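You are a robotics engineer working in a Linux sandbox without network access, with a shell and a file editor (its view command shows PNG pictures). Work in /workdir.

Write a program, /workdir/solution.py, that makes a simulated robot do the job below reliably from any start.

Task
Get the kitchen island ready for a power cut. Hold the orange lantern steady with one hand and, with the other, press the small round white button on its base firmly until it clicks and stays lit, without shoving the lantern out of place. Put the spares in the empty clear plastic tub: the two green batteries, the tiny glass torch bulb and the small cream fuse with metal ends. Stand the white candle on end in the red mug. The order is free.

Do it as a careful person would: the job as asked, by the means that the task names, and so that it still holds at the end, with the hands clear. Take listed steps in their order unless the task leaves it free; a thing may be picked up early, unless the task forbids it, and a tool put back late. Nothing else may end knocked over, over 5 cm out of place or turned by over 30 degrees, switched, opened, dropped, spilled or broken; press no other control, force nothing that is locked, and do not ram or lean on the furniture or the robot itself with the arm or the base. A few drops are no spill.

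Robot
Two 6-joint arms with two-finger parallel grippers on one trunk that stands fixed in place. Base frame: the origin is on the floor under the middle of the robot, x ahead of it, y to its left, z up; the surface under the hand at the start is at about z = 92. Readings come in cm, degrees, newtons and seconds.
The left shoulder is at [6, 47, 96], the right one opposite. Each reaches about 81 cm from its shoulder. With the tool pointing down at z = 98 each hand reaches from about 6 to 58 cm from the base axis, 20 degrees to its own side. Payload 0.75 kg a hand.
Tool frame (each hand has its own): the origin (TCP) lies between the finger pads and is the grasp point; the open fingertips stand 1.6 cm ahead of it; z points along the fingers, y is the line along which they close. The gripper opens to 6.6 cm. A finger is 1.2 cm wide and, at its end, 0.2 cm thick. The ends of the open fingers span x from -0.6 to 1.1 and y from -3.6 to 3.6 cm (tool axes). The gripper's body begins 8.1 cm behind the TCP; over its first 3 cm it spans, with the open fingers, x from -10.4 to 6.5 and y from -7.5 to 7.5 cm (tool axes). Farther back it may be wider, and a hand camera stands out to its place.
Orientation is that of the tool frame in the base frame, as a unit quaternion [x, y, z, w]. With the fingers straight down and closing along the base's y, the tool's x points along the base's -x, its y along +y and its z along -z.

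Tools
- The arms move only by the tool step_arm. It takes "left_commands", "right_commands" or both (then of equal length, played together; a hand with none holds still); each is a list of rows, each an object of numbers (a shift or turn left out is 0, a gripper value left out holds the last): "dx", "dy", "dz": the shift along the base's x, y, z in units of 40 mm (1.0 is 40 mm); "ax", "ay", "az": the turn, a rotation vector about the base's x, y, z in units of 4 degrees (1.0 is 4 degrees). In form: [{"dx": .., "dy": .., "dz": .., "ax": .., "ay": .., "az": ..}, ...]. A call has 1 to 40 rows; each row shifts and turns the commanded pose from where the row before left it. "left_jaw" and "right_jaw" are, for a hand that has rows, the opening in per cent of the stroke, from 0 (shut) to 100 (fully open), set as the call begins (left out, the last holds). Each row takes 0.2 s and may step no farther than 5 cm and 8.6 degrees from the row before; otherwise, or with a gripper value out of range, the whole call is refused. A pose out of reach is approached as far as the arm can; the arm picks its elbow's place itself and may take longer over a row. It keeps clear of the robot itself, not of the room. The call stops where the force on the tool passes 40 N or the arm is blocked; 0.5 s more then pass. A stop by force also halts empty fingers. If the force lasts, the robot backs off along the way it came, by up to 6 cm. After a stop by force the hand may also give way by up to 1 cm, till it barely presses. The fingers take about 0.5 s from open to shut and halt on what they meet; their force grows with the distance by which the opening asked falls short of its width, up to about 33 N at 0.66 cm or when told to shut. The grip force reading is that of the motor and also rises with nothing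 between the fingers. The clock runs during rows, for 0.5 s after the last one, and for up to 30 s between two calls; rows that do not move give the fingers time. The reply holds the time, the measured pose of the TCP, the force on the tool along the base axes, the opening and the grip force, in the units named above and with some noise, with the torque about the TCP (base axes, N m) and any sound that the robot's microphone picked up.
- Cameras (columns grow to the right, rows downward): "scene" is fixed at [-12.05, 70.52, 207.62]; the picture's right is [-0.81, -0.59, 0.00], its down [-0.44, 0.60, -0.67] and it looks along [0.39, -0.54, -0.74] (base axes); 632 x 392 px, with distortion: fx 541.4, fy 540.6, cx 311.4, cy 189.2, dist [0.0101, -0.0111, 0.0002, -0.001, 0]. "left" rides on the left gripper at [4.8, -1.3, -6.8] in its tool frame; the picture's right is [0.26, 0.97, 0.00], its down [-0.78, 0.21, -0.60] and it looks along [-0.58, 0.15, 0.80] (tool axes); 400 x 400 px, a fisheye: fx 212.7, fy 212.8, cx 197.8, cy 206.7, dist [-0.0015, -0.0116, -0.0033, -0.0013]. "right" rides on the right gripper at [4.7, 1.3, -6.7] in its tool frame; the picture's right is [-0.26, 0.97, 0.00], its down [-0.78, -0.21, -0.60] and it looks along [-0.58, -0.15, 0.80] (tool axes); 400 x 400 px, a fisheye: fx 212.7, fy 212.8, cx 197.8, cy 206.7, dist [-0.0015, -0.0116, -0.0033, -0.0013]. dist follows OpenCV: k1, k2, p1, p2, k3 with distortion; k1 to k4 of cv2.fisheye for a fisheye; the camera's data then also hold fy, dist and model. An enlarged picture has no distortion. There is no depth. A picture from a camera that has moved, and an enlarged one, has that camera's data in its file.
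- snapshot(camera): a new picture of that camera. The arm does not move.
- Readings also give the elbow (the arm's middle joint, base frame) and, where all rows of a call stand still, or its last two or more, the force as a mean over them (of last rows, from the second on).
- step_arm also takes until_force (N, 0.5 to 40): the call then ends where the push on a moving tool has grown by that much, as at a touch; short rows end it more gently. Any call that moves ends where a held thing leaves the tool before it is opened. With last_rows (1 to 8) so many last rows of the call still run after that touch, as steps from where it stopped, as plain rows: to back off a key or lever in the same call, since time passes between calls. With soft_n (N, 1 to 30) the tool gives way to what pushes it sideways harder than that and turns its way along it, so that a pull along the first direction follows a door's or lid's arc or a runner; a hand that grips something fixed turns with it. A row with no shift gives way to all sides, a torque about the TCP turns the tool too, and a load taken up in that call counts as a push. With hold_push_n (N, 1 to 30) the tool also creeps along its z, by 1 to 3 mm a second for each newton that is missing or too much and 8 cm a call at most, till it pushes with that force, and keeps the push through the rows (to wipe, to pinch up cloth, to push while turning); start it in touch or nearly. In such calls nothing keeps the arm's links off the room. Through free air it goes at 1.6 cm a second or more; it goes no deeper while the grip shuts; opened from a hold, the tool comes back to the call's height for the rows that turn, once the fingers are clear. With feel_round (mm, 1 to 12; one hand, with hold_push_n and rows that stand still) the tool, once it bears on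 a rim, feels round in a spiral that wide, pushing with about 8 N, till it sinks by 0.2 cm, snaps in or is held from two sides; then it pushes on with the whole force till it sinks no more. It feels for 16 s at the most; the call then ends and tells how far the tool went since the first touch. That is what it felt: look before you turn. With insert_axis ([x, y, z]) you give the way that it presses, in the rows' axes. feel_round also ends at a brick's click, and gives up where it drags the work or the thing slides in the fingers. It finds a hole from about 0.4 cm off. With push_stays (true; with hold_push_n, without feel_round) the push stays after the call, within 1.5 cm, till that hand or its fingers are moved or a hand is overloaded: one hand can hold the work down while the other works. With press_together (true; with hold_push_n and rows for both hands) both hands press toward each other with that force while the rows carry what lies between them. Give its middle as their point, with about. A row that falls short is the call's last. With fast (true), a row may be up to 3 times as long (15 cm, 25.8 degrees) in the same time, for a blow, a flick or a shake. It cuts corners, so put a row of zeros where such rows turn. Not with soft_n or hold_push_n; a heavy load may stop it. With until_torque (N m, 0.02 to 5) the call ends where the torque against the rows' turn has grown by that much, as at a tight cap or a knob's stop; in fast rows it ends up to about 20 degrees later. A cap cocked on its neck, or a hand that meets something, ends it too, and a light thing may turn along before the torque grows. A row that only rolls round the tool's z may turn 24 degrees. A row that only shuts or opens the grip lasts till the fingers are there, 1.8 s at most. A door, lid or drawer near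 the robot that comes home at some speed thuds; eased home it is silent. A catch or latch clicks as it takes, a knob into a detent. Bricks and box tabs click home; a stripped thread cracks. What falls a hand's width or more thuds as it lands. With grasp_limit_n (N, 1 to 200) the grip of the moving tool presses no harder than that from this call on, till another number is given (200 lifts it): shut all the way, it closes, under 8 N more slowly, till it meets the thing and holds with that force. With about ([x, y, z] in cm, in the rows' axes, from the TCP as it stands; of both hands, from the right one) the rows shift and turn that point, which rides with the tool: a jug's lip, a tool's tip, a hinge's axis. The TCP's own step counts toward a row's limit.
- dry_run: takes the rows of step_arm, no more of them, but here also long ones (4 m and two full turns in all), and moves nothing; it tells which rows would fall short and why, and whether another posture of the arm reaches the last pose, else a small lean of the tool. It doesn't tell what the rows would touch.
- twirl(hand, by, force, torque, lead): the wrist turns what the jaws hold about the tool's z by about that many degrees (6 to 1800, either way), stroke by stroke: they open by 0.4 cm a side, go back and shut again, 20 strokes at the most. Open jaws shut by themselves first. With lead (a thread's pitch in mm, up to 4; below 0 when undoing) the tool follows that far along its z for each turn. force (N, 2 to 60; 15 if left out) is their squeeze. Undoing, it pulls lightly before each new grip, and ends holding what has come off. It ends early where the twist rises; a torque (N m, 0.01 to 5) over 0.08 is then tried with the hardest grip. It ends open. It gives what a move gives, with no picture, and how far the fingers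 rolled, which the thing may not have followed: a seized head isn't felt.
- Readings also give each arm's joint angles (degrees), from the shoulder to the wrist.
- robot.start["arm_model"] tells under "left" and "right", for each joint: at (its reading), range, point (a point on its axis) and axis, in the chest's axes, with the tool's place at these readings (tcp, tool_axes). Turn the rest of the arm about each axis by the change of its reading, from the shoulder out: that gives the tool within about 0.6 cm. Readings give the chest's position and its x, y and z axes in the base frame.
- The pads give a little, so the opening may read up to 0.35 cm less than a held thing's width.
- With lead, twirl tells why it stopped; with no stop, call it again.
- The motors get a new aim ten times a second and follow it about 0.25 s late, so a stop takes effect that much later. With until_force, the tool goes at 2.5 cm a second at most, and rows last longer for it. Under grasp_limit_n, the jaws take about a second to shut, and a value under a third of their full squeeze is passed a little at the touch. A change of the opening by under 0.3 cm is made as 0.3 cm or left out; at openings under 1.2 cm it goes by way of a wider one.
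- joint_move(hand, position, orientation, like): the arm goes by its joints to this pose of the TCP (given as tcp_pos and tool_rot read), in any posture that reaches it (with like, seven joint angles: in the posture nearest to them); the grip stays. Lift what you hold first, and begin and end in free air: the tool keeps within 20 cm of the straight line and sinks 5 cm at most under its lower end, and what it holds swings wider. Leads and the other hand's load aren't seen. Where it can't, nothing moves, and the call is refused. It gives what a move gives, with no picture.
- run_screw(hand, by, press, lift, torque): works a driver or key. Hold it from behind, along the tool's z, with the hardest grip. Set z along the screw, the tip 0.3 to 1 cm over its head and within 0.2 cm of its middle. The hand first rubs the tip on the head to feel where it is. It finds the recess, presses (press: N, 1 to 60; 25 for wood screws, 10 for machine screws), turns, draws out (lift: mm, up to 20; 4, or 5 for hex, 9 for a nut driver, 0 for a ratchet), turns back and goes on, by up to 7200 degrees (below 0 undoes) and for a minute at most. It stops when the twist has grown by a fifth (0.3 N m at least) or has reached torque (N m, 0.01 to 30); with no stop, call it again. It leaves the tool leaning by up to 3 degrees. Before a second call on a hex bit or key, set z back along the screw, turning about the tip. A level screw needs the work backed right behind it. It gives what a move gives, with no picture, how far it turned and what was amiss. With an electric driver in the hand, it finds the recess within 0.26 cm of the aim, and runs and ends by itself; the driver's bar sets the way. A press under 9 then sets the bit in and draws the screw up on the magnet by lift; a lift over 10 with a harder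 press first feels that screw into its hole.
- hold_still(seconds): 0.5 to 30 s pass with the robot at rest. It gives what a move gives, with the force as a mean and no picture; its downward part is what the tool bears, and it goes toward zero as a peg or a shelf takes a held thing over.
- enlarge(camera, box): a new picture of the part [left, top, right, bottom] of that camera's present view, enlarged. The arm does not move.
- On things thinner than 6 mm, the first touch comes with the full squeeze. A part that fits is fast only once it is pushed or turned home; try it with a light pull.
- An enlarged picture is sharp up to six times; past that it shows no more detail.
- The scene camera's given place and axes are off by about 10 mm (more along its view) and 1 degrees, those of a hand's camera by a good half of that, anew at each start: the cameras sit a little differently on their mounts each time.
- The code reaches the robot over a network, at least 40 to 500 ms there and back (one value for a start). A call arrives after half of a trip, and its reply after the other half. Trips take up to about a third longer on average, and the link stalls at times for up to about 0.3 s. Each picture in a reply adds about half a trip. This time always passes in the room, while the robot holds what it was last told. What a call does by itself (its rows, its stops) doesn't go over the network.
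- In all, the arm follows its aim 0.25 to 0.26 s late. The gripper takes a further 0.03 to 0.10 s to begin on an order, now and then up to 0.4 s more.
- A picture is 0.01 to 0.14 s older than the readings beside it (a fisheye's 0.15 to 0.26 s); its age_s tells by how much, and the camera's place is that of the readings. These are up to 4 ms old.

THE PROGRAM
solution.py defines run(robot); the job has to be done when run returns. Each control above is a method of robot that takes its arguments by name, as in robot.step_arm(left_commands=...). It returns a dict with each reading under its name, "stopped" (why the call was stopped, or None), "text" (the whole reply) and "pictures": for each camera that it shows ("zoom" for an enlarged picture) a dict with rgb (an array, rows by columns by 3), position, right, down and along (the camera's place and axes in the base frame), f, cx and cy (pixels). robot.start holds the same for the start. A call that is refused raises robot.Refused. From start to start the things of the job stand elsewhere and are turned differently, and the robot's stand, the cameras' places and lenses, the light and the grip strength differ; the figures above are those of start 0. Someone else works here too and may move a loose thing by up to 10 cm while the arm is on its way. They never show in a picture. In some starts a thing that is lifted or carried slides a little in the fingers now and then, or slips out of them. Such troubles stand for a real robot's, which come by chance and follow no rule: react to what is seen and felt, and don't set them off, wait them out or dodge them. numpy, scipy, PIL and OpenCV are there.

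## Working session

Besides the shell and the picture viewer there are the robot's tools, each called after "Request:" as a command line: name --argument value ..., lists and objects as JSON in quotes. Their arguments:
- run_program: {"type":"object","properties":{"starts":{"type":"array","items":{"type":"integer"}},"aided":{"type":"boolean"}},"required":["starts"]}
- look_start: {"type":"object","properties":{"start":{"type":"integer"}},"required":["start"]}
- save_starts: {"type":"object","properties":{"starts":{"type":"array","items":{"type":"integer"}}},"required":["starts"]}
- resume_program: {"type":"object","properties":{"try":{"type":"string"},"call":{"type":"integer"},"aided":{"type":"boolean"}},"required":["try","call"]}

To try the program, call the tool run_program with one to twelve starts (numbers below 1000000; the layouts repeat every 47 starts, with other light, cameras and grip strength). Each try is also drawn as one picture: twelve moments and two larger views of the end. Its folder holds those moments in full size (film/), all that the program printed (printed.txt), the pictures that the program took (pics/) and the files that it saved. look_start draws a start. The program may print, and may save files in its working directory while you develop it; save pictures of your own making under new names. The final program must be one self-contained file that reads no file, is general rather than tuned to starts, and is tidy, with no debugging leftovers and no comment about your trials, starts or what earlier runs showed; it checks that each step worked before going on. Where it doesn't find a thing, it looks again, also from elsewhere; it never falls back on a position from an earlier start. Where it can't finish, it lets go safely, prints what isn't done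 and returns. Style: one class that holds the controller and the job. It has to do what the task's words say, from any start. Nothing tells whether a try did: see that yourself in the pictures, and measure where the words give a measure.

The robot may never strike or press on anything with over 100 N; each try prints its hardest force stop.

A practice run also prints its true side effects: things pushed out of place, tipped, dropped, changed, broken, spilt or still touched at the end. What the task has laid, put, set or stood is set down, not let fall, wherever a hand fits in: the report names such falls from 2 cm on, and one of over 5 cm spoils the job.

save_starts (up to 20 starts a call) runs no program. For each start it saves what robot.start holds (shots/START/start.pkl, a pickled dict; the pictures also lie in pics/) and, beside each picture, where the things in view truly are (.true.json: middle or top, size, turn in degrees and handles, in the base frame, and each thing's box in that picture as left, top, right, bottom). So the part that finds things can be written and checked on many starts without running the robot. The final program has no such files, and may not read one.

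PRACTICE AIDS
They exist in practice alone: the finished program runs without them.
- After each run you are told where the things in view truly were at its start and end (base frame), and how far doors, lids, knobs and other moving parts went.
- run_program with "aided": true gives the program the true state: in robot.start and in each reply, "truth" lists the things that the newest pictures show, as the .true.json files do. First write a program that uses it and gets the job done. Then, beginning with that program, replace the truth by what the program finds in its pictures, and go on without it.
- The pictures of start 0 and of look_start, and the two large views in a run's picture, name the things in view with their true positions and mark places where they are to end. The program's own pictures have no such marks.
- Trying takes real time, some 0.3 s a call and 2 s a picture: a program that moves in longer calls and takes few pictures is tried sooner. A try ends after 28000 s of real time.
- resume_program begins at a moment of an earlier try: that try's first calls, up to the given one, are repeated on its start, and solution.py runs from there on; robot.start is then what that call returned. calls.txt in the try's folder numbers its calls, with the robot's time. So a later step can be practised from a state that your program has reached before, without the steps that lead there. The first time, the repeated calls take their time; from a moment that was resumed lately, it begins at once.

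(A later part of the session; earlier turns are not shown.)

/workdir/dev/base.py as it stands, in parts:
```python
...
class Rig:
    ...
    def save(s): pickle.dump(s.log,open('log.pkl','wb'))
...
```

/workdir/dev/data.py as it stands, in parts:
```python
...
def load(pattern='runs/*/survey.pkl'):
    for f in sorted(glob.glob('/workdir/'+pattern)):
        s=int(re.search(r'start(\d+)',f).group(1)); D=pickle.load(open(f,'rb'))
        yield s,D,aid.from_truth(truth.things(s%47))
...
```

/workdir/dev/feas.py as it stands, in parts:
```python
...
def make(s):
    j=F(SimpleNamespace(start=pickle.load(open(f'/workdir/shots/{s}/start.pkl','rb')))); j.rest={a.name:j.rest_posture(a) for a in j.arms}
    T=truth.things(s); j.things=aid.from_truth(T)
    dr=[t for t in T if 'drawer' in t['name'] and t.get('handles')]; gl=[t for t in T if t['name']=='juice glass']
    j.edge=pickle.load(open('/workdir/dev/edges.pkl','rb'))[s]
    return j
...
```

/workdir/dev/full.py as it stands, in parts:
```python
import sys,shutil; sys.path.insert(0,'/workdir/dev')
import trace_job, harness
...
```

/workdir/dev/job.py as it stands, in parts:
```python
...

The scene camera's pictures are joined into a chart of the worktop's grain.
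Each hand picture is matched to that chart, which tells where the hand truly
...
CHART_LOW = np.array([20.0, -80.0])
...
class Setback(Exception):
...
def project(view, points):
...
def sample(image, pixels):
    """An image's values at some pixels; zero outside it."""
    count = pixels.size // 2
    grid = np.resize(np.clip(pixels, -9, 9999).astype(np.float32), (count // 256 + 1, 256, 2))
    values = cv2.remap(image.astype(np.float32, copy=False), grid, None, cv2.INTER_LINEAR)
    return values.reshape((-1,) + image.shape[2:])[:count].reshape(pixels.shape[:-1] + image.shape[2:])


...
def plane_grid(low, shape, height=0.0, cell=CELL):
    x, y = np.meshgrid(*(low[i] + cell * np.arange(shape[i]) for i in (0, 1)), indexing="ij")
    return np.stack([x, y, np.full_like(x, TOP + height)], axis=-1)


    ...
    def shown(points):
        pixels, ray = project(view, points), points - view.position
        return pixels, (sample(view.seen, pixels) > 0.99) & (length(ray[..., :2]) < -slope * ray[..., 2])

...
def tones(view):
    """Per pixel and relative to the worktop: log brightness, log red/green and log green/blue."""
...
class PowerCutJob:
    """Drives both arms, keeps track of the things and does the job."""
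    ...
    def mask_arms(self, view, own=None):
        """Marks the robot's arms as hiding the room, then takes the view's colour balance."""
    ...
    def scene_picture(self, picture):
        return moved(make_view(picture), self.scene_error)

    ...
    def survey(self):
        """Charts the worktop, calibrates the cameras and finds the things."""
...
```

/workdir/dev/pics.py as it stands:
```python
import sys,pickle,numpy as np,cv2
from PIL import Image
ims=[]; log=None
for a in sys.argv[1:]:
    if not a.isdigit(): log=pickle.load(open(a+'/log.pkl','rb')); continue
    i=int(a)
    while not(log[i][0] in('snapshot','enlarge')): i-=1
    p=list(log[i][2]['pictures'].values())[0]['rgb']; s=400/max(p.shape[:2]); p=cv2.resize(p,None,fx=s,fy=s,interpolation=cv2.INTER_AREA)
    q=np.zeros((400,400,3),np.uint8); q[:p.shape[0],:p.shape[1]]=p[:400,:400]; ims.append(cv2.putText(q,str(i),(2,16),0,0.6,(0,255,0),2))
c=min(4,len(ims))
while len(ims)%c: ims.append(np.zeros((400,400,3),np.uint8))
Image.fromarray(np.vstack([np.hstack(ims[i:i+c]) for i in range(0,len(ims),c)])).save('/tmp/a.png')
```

```bash
cd /workdir; head -14 runs/019_start6/log.txt | cut -c1-170; echo; sed -n 1,62p runs/019_start14/log.txt | grep -v recover | cut -c1-170; echo; head -10 runs/019_start1/log.txt | cut -c1-150;  grep -E "^ +(5[5-9]|1(3[0-9]|4[0-9]|5[0-9]|6[0-9]|7[0-8])) " runs/019_start1/log.txt | grep -v recover | cut -c1-170
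```

```text
  26     52s stock 8 views; edge 23.12 scene [ 0.45  0.77  1.18  0.03 -0.39  0.3 ]
  26     52s    battery(48.1,37.3,0.0,-128) 0.51 err(-0.1,0.1,-92) z3.0 t0
  26     52s    candle(51.9,-10.2,0.0,-84) 0.76 err(-0.2,-0.1,-0) z1.0 t0
  26     52s    fuse(55.4,20.6,0.0,-177) 0.51 err(-0.0,-0.0,1) z0.7 t0
  26     52s    bulb(53.4,13.7,0.0,156) 0.75 err(-0.1,-0.1,3) z0.6 t0
  26     52s recover
  28     65s deliver fuse tub
  37     74s  detect tub None
  42     87s  detect tub None
  51     96s  detect tub None
  53    100s  detect tub None
  55    104s  detect tub None
  58    112s  detect tub None
  61    122s  detect tub None

  26     48s stock 9 views; edge 23.6 scene [ 1.39  1.24  1.01  0.35 -0.14 -0.42]
  26     48s    lantern(58.0,-26.4,0.0,177) 0.64 err(-0.0,0.3,1) z13.4 t0
  26     48s    mug(52.4,-54.9,0.0,117) 0.38 err(0.4,-0.3,-149) z4.5 t0
  26     48s    battery(46.4,26.0,0.0,0) 0.53 err(-0.0,-0.1,146) z3.0 t0
  26     48s    battery(50.0,19.0,0.0,0) 0.50 err(0.1,-0.1,-27) z3.0 t0
  26     48s    tub(46.9,-9.6,0.0,75) 0.62 err(0.4,0.3,-180) z3.5 t0
  26     48s    candle(35.1,-44.7,0.0,60) 0.81 err(0.0,-0.0,-180) z1.0 t0
  26     48s    fuse(44.9,10.8,0.0,-180) 0.48 err(-0.0,0.0,179) z0.7 t0
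  26     48s    bulb(38.8,0.3,0.0,-90) 0.63 err(0.0,-0.1,-2) z0.6 t0
  28     63s deliver fuse tub
  28     63s  check_delivery tub
  28     63s  pick fuse .
  28     63s   plan left 1302 grasps -> tub inf at [44.45 -7.13  0.97] z [ 0.39 -0.42 -0.82]
  28     63s   plan right 0 grasps -> tub None
  28     63s   plan left 1302 grasps -> worktop 5.2 at [31.43 -9.94  0.  ] z [ 0.26 -0.46 -0.85]
  28     63s   plan right 0 grasps -> worktop None
  28     63s   take left fuse *
  29     66s    jaw left 3.0 -> 3.01 F 0.1 tip [25.99 42.67 28.19] z [ 0.32 -0.07 -0.94] q [-12. -34.  91.  -0. 104.   3.]
  31     70s    confirm fuse(44.9,10.8,0.0,-180) -> fuse(44.9,10.8,0.0,-179) 0.51 reg err(-0.0,-0.0,180) z0.7 t0
  33     73s    confirm fuse(44.9,10.8,0.0,-179) -> fuse(44.9,10.8,0.0,-179) -0.00 reg err(3.5,-6.0,75) z0.7 t128
  33     73s SETBACK the fuse does not show where it was
  37     81s deliver fuse tub
  37     81s  check_delivery tub
  41     88s  detect fuse ('fuse(41.5,16.7,0.0,106)', 0.54, 'err(0.1,-0.1,0) z0.7 t128')
  41     88s  pick fuse .
  41     88s   plan left 1192 grasps -> tub inf at [ 43.58 -12.85   1.1 ] z [-0.24 -0.27 -0.93]
  41     88s   plan right 0 grasps -> tub None
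  41     88s   plan left 1192 grasps -> worktop 5.5 at [ 30.29 -11.85   0.  ] z [ 0.01 -0.53 -0.85]
  41     88s   plan right 0 grasps -> worktop None
  41     88s   take left fuse *
  43     94s    confirm fuse(41.5,16.7,0.0,106) -> fuse(41.4,16.7,0.0,107) 0.58 reg err(0.0,-0.1,1) z0.7 t128
  45     96s    confirm fuse(41.4,16.7,0.0,107) -> fuse(41.4,16.7,0.0,106) 0.54 reg err(0.0,-0.1,0) z0.7 t128
  47    101s    jaw left 0 -> 1.28 F 19.3 tip [41.45 16.46  0.35] z [ 0.17 -0.5  -0.85] q [ -32.   10.  108.  -31.   41. -117.]
  49    104s  put left tub
  49    104s   plan left 1 grasps -> tub inf at [ 47.94 -10.3    1.95] z [ 0.4  -0.03 -0.92]
  49    104s  put left worktop
  49    104s   plan left 1 grasps -> worktop 5.4 at [29.74 -9.22  0.  ] z [-0.03 -0.53 -0.85]
  56    115s   lowered [-0.02  0.08  0.07] width 1.28
  56    115s   release left 2.4
   SOUND 57 heard thud
  57    117s    jaw left 2.4 -> 2.38 F 0.0 tip [29.76 -9.37  0.48] z [-0.02 -0.53 -0.85] q [ -62.   34.   70.  -20.   50. -136.]
  59    120s SETBACK the fuse has to be gripped anew
  62    127s deliver fuse tub
  62    127s  check_delivery tub
  62    127s  pick fuse .
  62    127s   plan left 1136 grasps -> tub inf at [ 47.47 -10.94   1.61] z [ 0.64  0.44 -0.63]
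  62    127s   plan right 1457 grasps -> tub 4.5 at [46.54 -7.82  1.19] z [ 0.13  0.21 -0.97]
  62    127s   take right fuse *
  63    130s    jaw right 3.0 -> 3.01 F 0.1 tip [ 27.31 -46.57  28.08] z [ 0.36  0.01 -0.93] q [  1. -33.  91.  -0. 101.   2.]
  65    135s    confirm fuse(29.7,-9.1,0.0,84) -> fuse(29.7,-9.1,0.0,84) 0.15 reg err(3.3,2.2,169) z-91.3 t45
  65    135s SETBACK the fuse does not show where it was
  68    142s deliver fuse tub
  68    142s  check_delivery tub
  72    151s  detect fuse None
  77    162s  detect fuse None
  84    170s  detect fuse None
  86    176s  detect fuse None
  89    186s  detect fuse None

  28     45s stock 9 views; edge 34.28 scene [-0.37 -0.3   0.42  0.41  0.19  0.32]
  28     45s    lantern(55.3,-3.3,0.0,-120) 0.67 err(0.3,-0.3,0) z13.4 t0
  28     45s    mug(52.9,-24.1,0.0,-20) 0.66 err(0.6,-0.4,-0) z4.5 t0
  28     45s    battery(46.7,47.6,0.0,0) 0.52 err(0.1,0.3,43) z3.0 t0
  28     45s    battery(55.0,50.0,0.0,0) 0.43 err(0.1,0.4,-149) z3.0 t0
  28     45s    tub(55.0,19.3,0.0,-168) 0.72 err(0.7,-0.2,90) z3.5 t0
  28     45s    candle(42.5,-0.6,0.0,-80) 0.73 err(0.1,-0.2,0) z1.0 t0
  28     45s    fuse(42.1,35.4,0.0,141) 0.61 err(0.1,0.1,0) z0.7 t0
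  28     45s    bulb(53.4,9.2,0.0,114) 0.62 -
  28     45s recover
  57    103s   confirm tub(54.4,19.2,0.0,-164) -> tub(54.8,19.3,0.0,-166) 0.44 UNREG err(0.5,-0.2,92) z3.5 t0
  57    103s   detect fuse ('fuse(57.1,17.7,0.0,122)', 0.57, 'err(0.1,-0.1,0) z1.1 t17')
  57    103s   shows_inside fuse(57.1,17.7,0.0,122) True err(0.1,-0.1,0) z1.1 t17
  59    105s deliver bulb tub
  59    105s  check_delivery tub
  59    105s  pick bulb .
  59    105s   plan left 0 grasps -> tub None
  59    105s   plan right 0 grasps -> tub None
  59    105s   plan left 0 grasps -> worktop None
  59    105s   plan right 0 grasps -> worktop None
  59    105s SETBACK no hand can take the bulb
 132    207s  check_delivery tub
 136    217s   confirm tub(55.2,19.2,0.0,-166) -> tub(54.7,19.1,0.0,-168) 0.47 reg err(0.4,-0.4,90) z3.5 t0
 136    217s   detect battery ('battery(54.6,15.9,0.0,0)', 0.62, 'err(0.1,-0.3,-91) z3.4 t0')
 136    217s   detect lying battery ('lying battery(54.8,16.5,0.0,82)', 0.57, 'err(0.3,0.3,-9) z3.4 t0')
 136    217s   shows_inside battery(54.6,15.9,0.0,0) True err(0.1,-0.3,-91) z3.4 t0
 136    217s   detect fuse ('fuse(57.3,17.6,0.0,-57)', 0.45, 'err(0.3,-0.1,-179) z1.1 t17')
 136    217s   shows_inside fuse(57.3,17.6,0.0,-57) True err(0.3,-0.1,-179) z1.1 t17
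 136    217s   detect battery ('battery(53.6,21.2,0.0,0)', 0.64, 'err(0.1,0.2,68) z3.4 t0')
 136    217s   detect lying battery ('lying battery(53.8,20.5,0.0,111)', 0.61, 'err(0.3,-0.5,179) z3.4 t0')
 136    217s   shows_inside battery(53.6,21.2,0.0,0) True err(0.1,0.2,68) z3.4 t0
 138    220s deliver candle mug
 138    220s  check_delivery mug
 138    220s  pick candle .
 138    220s   find_wick candle
 140    225s    confirm candle(42.5,-0.6,0.0,-80) -> candle(42.5,-0.6,0.0,-80) 0.62 reg err(0.1,-0.2,0) z1.0 t0
 140    225s SETBACK the candle does not show where it was
 143    231s deliver candle mug
 143    231s  check_delivery mug
 147    240s  detect candle ('candle(42.7,-0.4,0.0,-79)', 0.64, 'err(0.3,-0.0,1) z1.0 t0')
 147    240s  pick candle .
 147    240s   find_wick candle
 149    245s    confirm candle(42.7,-0.4,0.0,-79) -> candle(42.4,0.3,0.0,-80) 0.63 reg err(-0.0,0.7,0) z1.0 t0
 153    254s    confirm candle(42.4,0.3,0.0,-80) -> candle(42.6,-0.5,0.0,-80) 0.75 reg err(0.2,-0.1,0) z1.0 t0
 154    254s   plan left 1406 grasps -> mug inf at [ 53.92 -24.42   8.6 ] z [ 0.74 -0.17 -0.65]
 154    254s   plan right 75 grasps -> mug inf at [ 53.7  -23.46   8.6 ] z [0.87 0.41 0.29]
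 154    254s   plan left 1406 grasps -> worktop 8.7 at [ 40.89 -16.4    0.  ] z [ 0.29 -0.58 -0.76]
 154    254s   plan right 75 grasps -> worktop 6.0 at [ 49.02 -44.51   0.  ] z [ 0.33  0.33 -0.88]
 154    254s   take right candle *
 156    263s    jaw right 3.6 -> 3.6 F 0.0 tip [ 26.57 -46.97  26.74] z [ 0.33 -0.01 -0.94] q [  0. -35.  94.  -0. 101.   0.]
 158    269s    confirm candle(42.6,-0.5,0.0,100) -> candle(42.6,-0.5,0.0,101) 0.67 reg err(0.2,-0.1,-179) z1.0 t0
 160    271s    confirm candle(42.6,-0.5,0.0,101) -> candle(42.6,-0.6,0.0,101) 0.56 reg err(0.2,-0.2,-179) z1.0 t0
 162    274s    jaw right 0 -> 1.96 F 29.0 tip [41.72  3.97  0.56] z [ 0.09  0.46 -0.88] q [ 50.  38.  61.  16.  57. 121.]
 164    278s  put right mug
 164    278s   plan right 1 grasps -> mug inf at [ 53.39 -23.22   8.6 ] z [0.57 0.7  0.43]
 164    278s  put right worktop
 164    278s   plan right 1 grasps -> worktop 5.9 at [ 46.96 -43.25   0.  ] z [ 0.41  0.23 -0.88]
 164    278s   route 4 legs
 173    292s   lowered [ 0.24  0.11 -0.11] width 1.96
 173    292s   release right 6.6
 174    294s    jaw right 6.6 -> 6.37 F 0.0 tip [ 50.98 -40.52   1.07] z [ 0.46  0.21 -0.86] q [  3.   5. 112.  19.  36. 117.]
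 178    300s SETBACK the candle has to be gripped anew
```

```bash
cd /workdir; grep -E "^ +(6[0-9]|7[0-9]|17[0-9]|18[0-9]|19[0-9]|20[0-5]) " runs/019_start11/log.txt | grep -v -E "recover|plan " | cut -c1-170; python3 dev/pics.py runs/019_start6 4 5 6 7 runs/019_start14 33 runs/019_start1 140 runs/019_start11 69 193
```

```text
  62    106s   confirm tub(57.6,26.8,0.0,-97) -> tub(57.8,26.7,0.0,-93) 0.65 reg err(0.2,-0.3,-90) z3.5 t0
  62    106s   detect fuse ('fuse(57.4,26.5,0.0,172)', 0.58, 'err(-0.0,0.2,-178) z1.1 t6')
  62    106s   shows_inside fuse(57.4,26.5,0.0,172) True err(-0.0,0.2,-178) z1.1 t6
  64    109s deliver bulb tub
  64    109s  check_delivery tub
  64    109s  pick bulb .
  64    109s   take left bulb *
  65    111s    jaw left 2.7 -> 2.66 F 0.0 tip [26.96 47.09 27.15] z [ 0.33 -0.02 -0.95] q [  2. -34.  93.  -2. 102.   1.]
  67    116s    confirm bulb(47.3,8.7,0.0,-154) -> bulb(47.3,8.8,0.0,-159) 0.75 reg err(-0.1,0.9,-4) z0.6 t1
  69    118s    confirm bulb(47.3,8.8,0.0,-159) -> bulb(47.3,8.8,0.0,-159) 0.03 reg err(-0.2,6.9,69) z0.6 t90
  69    118s SETBACK the bulb does not show where it was
  73    126s deliver bulb tub
  73    126s  check_delivery tub
  77    133s  detect bulb ('bulb(47.5,1.8,0.0,-128)', 0.63, 'err(-0.0,-0.1,100) z0.6 t90')
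  77    133s  pick bulb .
  77    133s   take left bulb *
  79    140s    confirm bulb(47.5,1.8,0.0,-128) -> bulb(47.4,1.8,0.0,-138) 0.48 reg err(-0.1,-0.1,90) z0.6 t90
 170    293s    jaw right 3.6 -> 3.6 F 0.0 tip [ 37.28 -18.99  10.46] z [ 0.1   0.15 -0.98] q [ 41.   4.  89.   2.  77. 146.]
 172    299s    confirm candle(40.1,-9.3,0.0,78) -> candle(40.1,-9.3,0.0,78) 0.73 reg err(-0.1,0.0,-0) z1.0 t0
 174    301s    confirm candle(40.1,-9.3,0.0,78) -> candle(39.6,-11.5,0.0,78) 0.61 reg err(-0.6,-2.2,-0) z1.0 t0
 178    306s SETBACK something is in the right hand's way
 183    315s deliver candle mug
 183    315s  check_delivery mug
 183    315s  pick candle .
 183    315s   find_wick candle
 185    320s    confirm candle(39.6,-11.5,0.0,78) -> candle(40.0,-9.3,0.0,78) 0.69 reg err(-0.2,0.0,-0) z1.0 t0
 188    323s    confirm candle(40.0,-9.3,0.0,78) -> candle(40.0,-9.3,0.0,78) 0.72 reg err(-0.2,0.0,0) z1.0 t0
 189    323s   take right candle *
 191    330s    confirm candle(40.0,-9.3,0.0,78) -> candle(40.0,-9.3,0.0,78) 0.73 reg err(-0.2,-0.0,-0) z1.0 t0
 193    332s    confirm candle(40.0,-9.3,0.0,78) -> candle(40.0,-9.3,0.0,78) 0.64 reg err(-0.2,-0.0,-0) z1.0 t0
 193    332s SETBACK the candle does not show where it was
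 197    340s deliver candle mug
 197    340s  check_delivery mug
 201    348s  detect candle ('candle(40.0,-9.0,0.0,-102)', 0.84, 'err(-0.2,0.3,180) z1.0 t0')
 201    348s  pick candle .
 201    348s   find_wick candle
 203    352s    confirm candle(40.0,-9.0,0.0,-102) -> candle(40.0,-9.2,0.0,-102) 0.90 reg err(-0.2,0.1,180) z1.0 t0
```

View /tmp/a.png

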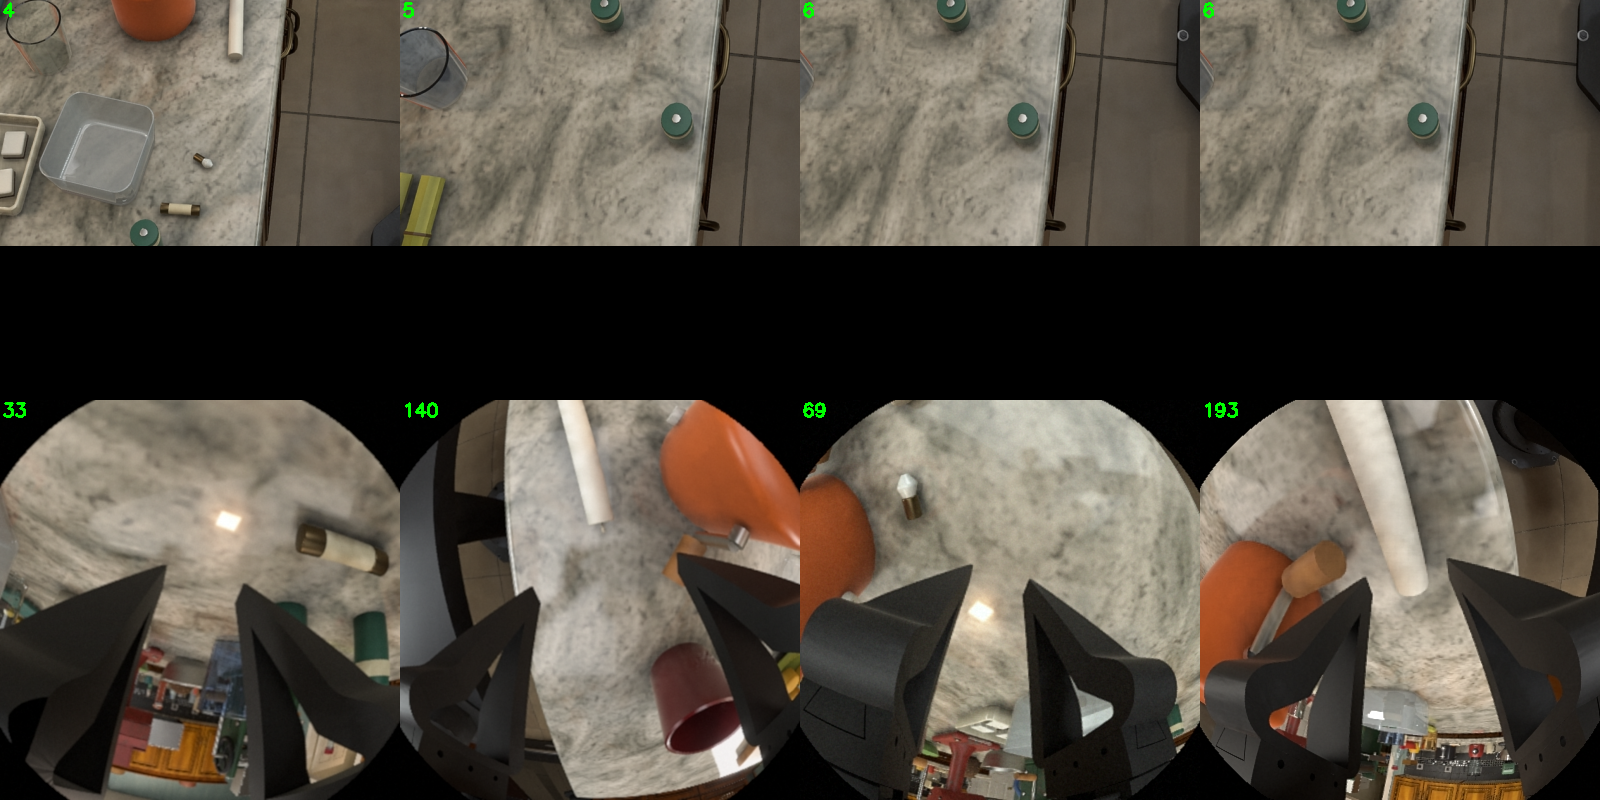

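```bash
cd /workdir; grep -h -B1 -A0 -E "wick [0-9]" runs/01[489]*/log.txt | grep -E "wick [0-9]|confirm" | paste - - | awk '{print $1,$6,$9,$NF}' | head -40; cat > /tmp/t2.py <<'E'
import sys,pickle,glob; sys.path.insert(0,'/workdir/dev')
from job import *
from PIL import Image
E=pickle.load(open('dev/edges.pkl','rb')); print({k:round(float(v),1) for k,v in E.items()})
rows=[]
for s in range(34):
    j=PowerCutJob(SimpleNamespace(start=pickle.load(open(f'shots/{s}/start.pkl','rb'))))
    v=j.mask_arms(j.scene_picture(j.robot.start['pictures']['scene']))
    g=plane_grid([15,-60],(120,240),cell=0.5); px=project(v,g)
    im=(sample(v.rgb,px)*(0.4+0.6*sample(v.seen,px))[...,None]).astype(np.uint8)[::-1,::-1].copy()
    r=int(119-(E[s]-15)*2); im[r,:25]=(255,0,0); im[r,-25:]=(255,0,0); cv2.putText(im,str(s),(2,12),0,0.45,(0,255,0),1); rows.append(im)
rows+= [rows[0]*0]*2
Image.fromarray(np.vstack([np.hstack(rows[i:i+6]) for i in range(0,36,6)])).save('/tmp/a.png')
E
python3 /tmp/t2.py
```

```text
184 candle(34.6,-15.3,0.0,118) err(0.4,-0.9,180) 0.187
187 candle(34.6,-15.4,0.0,118) err(0.4,-1.0,180) 0.159
355 candle(32.9,-20.4,0.0,66) err(-0.7,-0.1,179) 0.02
358 candle(33.1,-20.4,0.0,67) err(-0.5,-0.1,180) 0.386
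200 candle(35.2,-44.5,0.0,61) err(0.1,0.2,-179) 0.006
203 candle(35.2,-44.5,0.0,61) err(0.1,0.2,-179) 0.188
144 candle(33.1,-20.4,0.0,-114) err(-0.5,-0.1,-1) 0.449
147 candle(33.1,-20.4,0.0,-113) err(-0.5,-0.1,-0) 0.101
149 candle(42.4,0.3,0.0,-80) err(-0.0,0.7,0) 0.001
153 candle(42.6,-0.5,0.0,-80) err(0.2,-0.1,0) 0.011
183 candle(47.2,-43.2,0.0,51) err(0.4,-0.4,-180) 0.006
186 candle(47.2,-43.2,0.0,51) err(0.4,-0.4,-180) 0.158
165 candle(40.0,-9.3,0.0,78) err(-0.2,-0.0,-0) 0.619
168 candle(40.1,-9.3,0.0,78) err(-0.1,0.0,-0) 0.04
185 candle(40.0,-9.3,0.0,78) err(-0.2,0.0,-0) 0.596
188 candle(40.0,-9.3,0.0,78) err(-0.2,0.0,0) 0.035
203 candle(40.0,-9.2,0.0,-102) err(-0.2,0.1,180) 0.021
206 candle(40.0,-9.3,0.0,-102) err(-0.2,0.0,180) 0.476
293 candle(35.1,-44.6,0.0,61) err(0.0,0.1,-179) 0.03
296 candle(35.1,-44.6,0.0,61) err(0.0,0.1,-179) 0.174
{0: 29.8, 1: 34.8, 2: 29.5, 3: 32.8, 4: 29.5, 5: 34.8, 6: 44.7, 7: 39.2, 8: 37.6, 9: 39.0, 10: 34.5, 11: 34.8, 12: 29.5, 13: 29.8, 14: 30.5, 15: 45.7, 16: 34.4, 17: 29.5, 18: 34.5, 19: 34.4, 20: 38.1, 21: 33.9, 22: 29.5, 23: 34.5, 24: 30.5, 25: 29.5, 26: 35.3, 27: 34.4, 28: 29.8, 29: 42.9, 30: 29.8, 31: 34.2, 32: 32.8, 33: 34.8}
```

View /tmp/a.png

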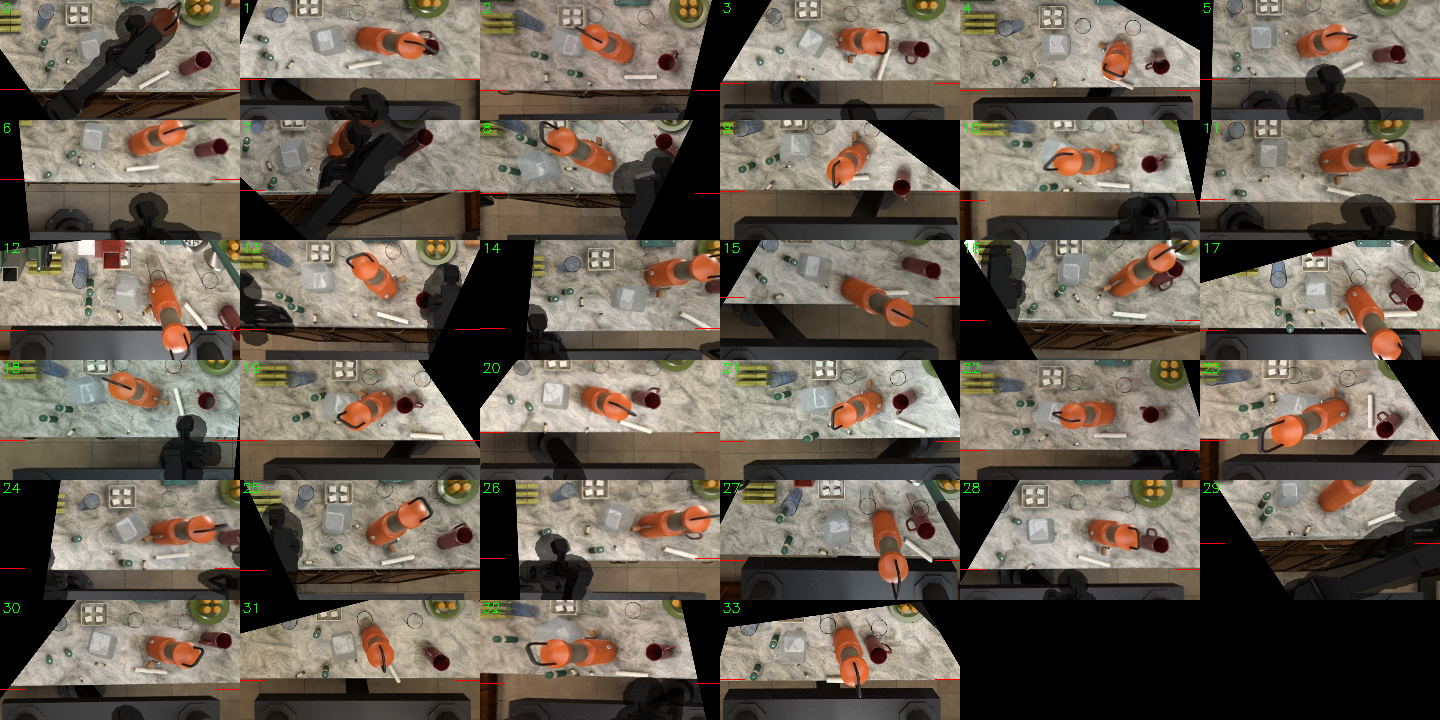

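```bash
cd /workdir; cat > /tmp/t2.py <<'E'
import sys,pickle,glob; sys.path.insert(0,'/workdir/dev')
from job import *
import warnings; warnings.simplefilter('ignore')
E=pickle.load(open('dev/edges.pkl','rb'))
def front_edge2(view):
    points = plane_grid(CHART_LOW, (200, 260), cell=0.25) + [0, 47.5, 0]
    points = plane_grid([CHART_LOW[0], -50], (200, 400), cell=0.25)
    pixels = project(view, points)
    level, seen = np.exp(sample(tones(view), pixels)[..., 0]), sample(view.seen, pixels) > 0.99
    profile = np.array([np.percentile(row[shown], 65) if shown.sum() > 20 else 0 for row, shown in zip(level, seen)])
    bright = np.cumsum(np.minimum(profile, 1) - 0.72)
    return points[bright.argmin(), 0, 0] + 0.125, profile
def show(tag,v,e0):
    e,p=front_edge2(v); i=int((e-20)*4)
    print(tag,f'{e0:.1f} -> {e:.1f} floor max {p[:i-4].max():.2f} top min {p[i+4:i+80].min():.2f}',end=' | ')
for s in range(34):
    j=PowerCutJob(SimpleNamespace(start=pickle.load(open(f'shots/{s}/start.pkl','rb'))))
    show(s,j.mask_arms(j.scene_picture(j.robot.start['pictures']['scene'])),E[s])
    if s%3==2: print()
print()
for f in sorted(glob.glob('runs/01[3-9]*/survey.pkl')):
    d=pickle.load(open(f,'rb')); show(f.split('/')[1],d['views'][0],d['edge']); print()
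E
python3 /tmp/t2.py
```

```text
0 29.8 -> 28.9 floor max 0.37 top min 0.93 | 1 34.8 -> 35.4 floor max 0.58 top min 0.91 | 2 29.5 -> 29.9 floor max 0.63 top min 0.95 | 
3 32.8 -> 34.4 floor max 0.56 top min 0.94 | 4 29.5 -> 31.1 floor max 0.49 top min 0.95 | 5 34.8 -> 35.9 floor max 0.64 top min 0.94 | 
6 44.7 -> 43.4 floor max 0.66 top min 0.85 | 7 39.2 -> 38.1 floor max 0.64 top min 0.96 | 8 37.6 -> 38.1 floor max 0.66 top min 0.88 | 
9 39.0 -> 39.6 floor max 0.46 top min 0.95 | 10 34.5 -> 38.6 floor max 0.62 top min 0.92 | 11 34.8 -> 33.4 floor max 0.57 top min 0.85 | 
12 29.5 -> 31.9 floor max 0.61 top min 0.96 | 13 29.8 -> 31.1 floor max 0.62 top min 0.95 | 14 30.5 -> 29.1 floor max 0.65 top min 0.91 | 
15 45.7 -> 42.9 floor max 0.51 top min 0.95 | 16 34.4 -> 32.6 floor max 0.60 top min 0.84 | 17 29.5 -> 30.6 floor max 0.63 top min 0.93 | 
18 34.5 -> 36.1 floor max 0.64 top min 0.93 | 19 34.4 -> 34.6 floor max 0.53 top min 0.90 | 20 38.1 -> 38.6 floor max 0.53 top min 0.92 | 
21 33.9 -> 35.4 floor max 0.57 top min 0.91 | 22 29.5 -> 29.9 floor max 0.56 top min 0.87 | 23 34.5 -> 34.9 floor max 0.61 top min 0.94 | 
24 30.5 -> 29.6 floor max 0.61 top min 0.84 | 25 29.5 -> 30.1 floor max 0.67 top min 0.90 | 26 35.3 -> 34.1 floor max 0.69 top min 0.91 | 
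27 34.4 -> 36.9 floor max 0.49 top min 0.93 | 28 29.8 -> 30.4 floor max 0.60 top min 0.97 | 29 42.9 -> 45.1 floor max 0.58 top min 0.85 | 
30 29.8 -> 32.4 floor max 0.54 top min 0.94 | 31 34.2 -> 35.6 floor max 0.47 top min 0.97 | 32 32.8 -> 36.4 floor max 0.63 top min 0.82 | 
33 34.8 -> 34.4 floor max 0.56 top min 0.93 | 
013_start11 33.9 -> 34.9 floor max 0.61 top min 0.82 | 
014_start0 29.8 -> 29.4 floor max 0.36 top min 0.92 | 
014_start4 29.5 -> 29.9 floor max 0.49 top min 0.95 | 
015_start1 33.9 -> 35.4 floor max 0.55 top min 0.88 | 
015_start14 23.6 -> 30.1 floor max 0.61 top min 0.86 | 
015_start33 34.4 -> 35.6 floor max 0.53 top min 0.94 | 
015_start4 29.4 -> 29.9 floor max 0.49 top min 0.95 | 
016_start0 29.8 -> 29.4 floor max 0.36 top min 0.91 | 
016_start4 29.5 -> 29.9 floor max 0.49 top min 0.95 | 
018_start14 23.6 -> 30.1 floor max 0.61 top min 0.86 | 
018_start4 29.5 -> 29.9 floor max 0.48 top min 0.95 | 
019_start1 34.3 -> 35.4 floor max 0.55 top min 0.87 | 
019_start11 33.8 -> 34.9 floor max 0.64 top min 0.82 | 
019_start14 23.6 -> 30.1 floor max 0.62 top min 0.86 | 
019_start6 23.1 -> 44.9 floor max 0.65 top min 0.85 | 
```

```bash
cd /workdir; python3 dev/pics.py runs/019_start1 150 154 187 runs/014_start0 185 188 runs/018_start4 148 runs/019_start14 297 runs/019_start11 174
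```

```text
(no output)
```

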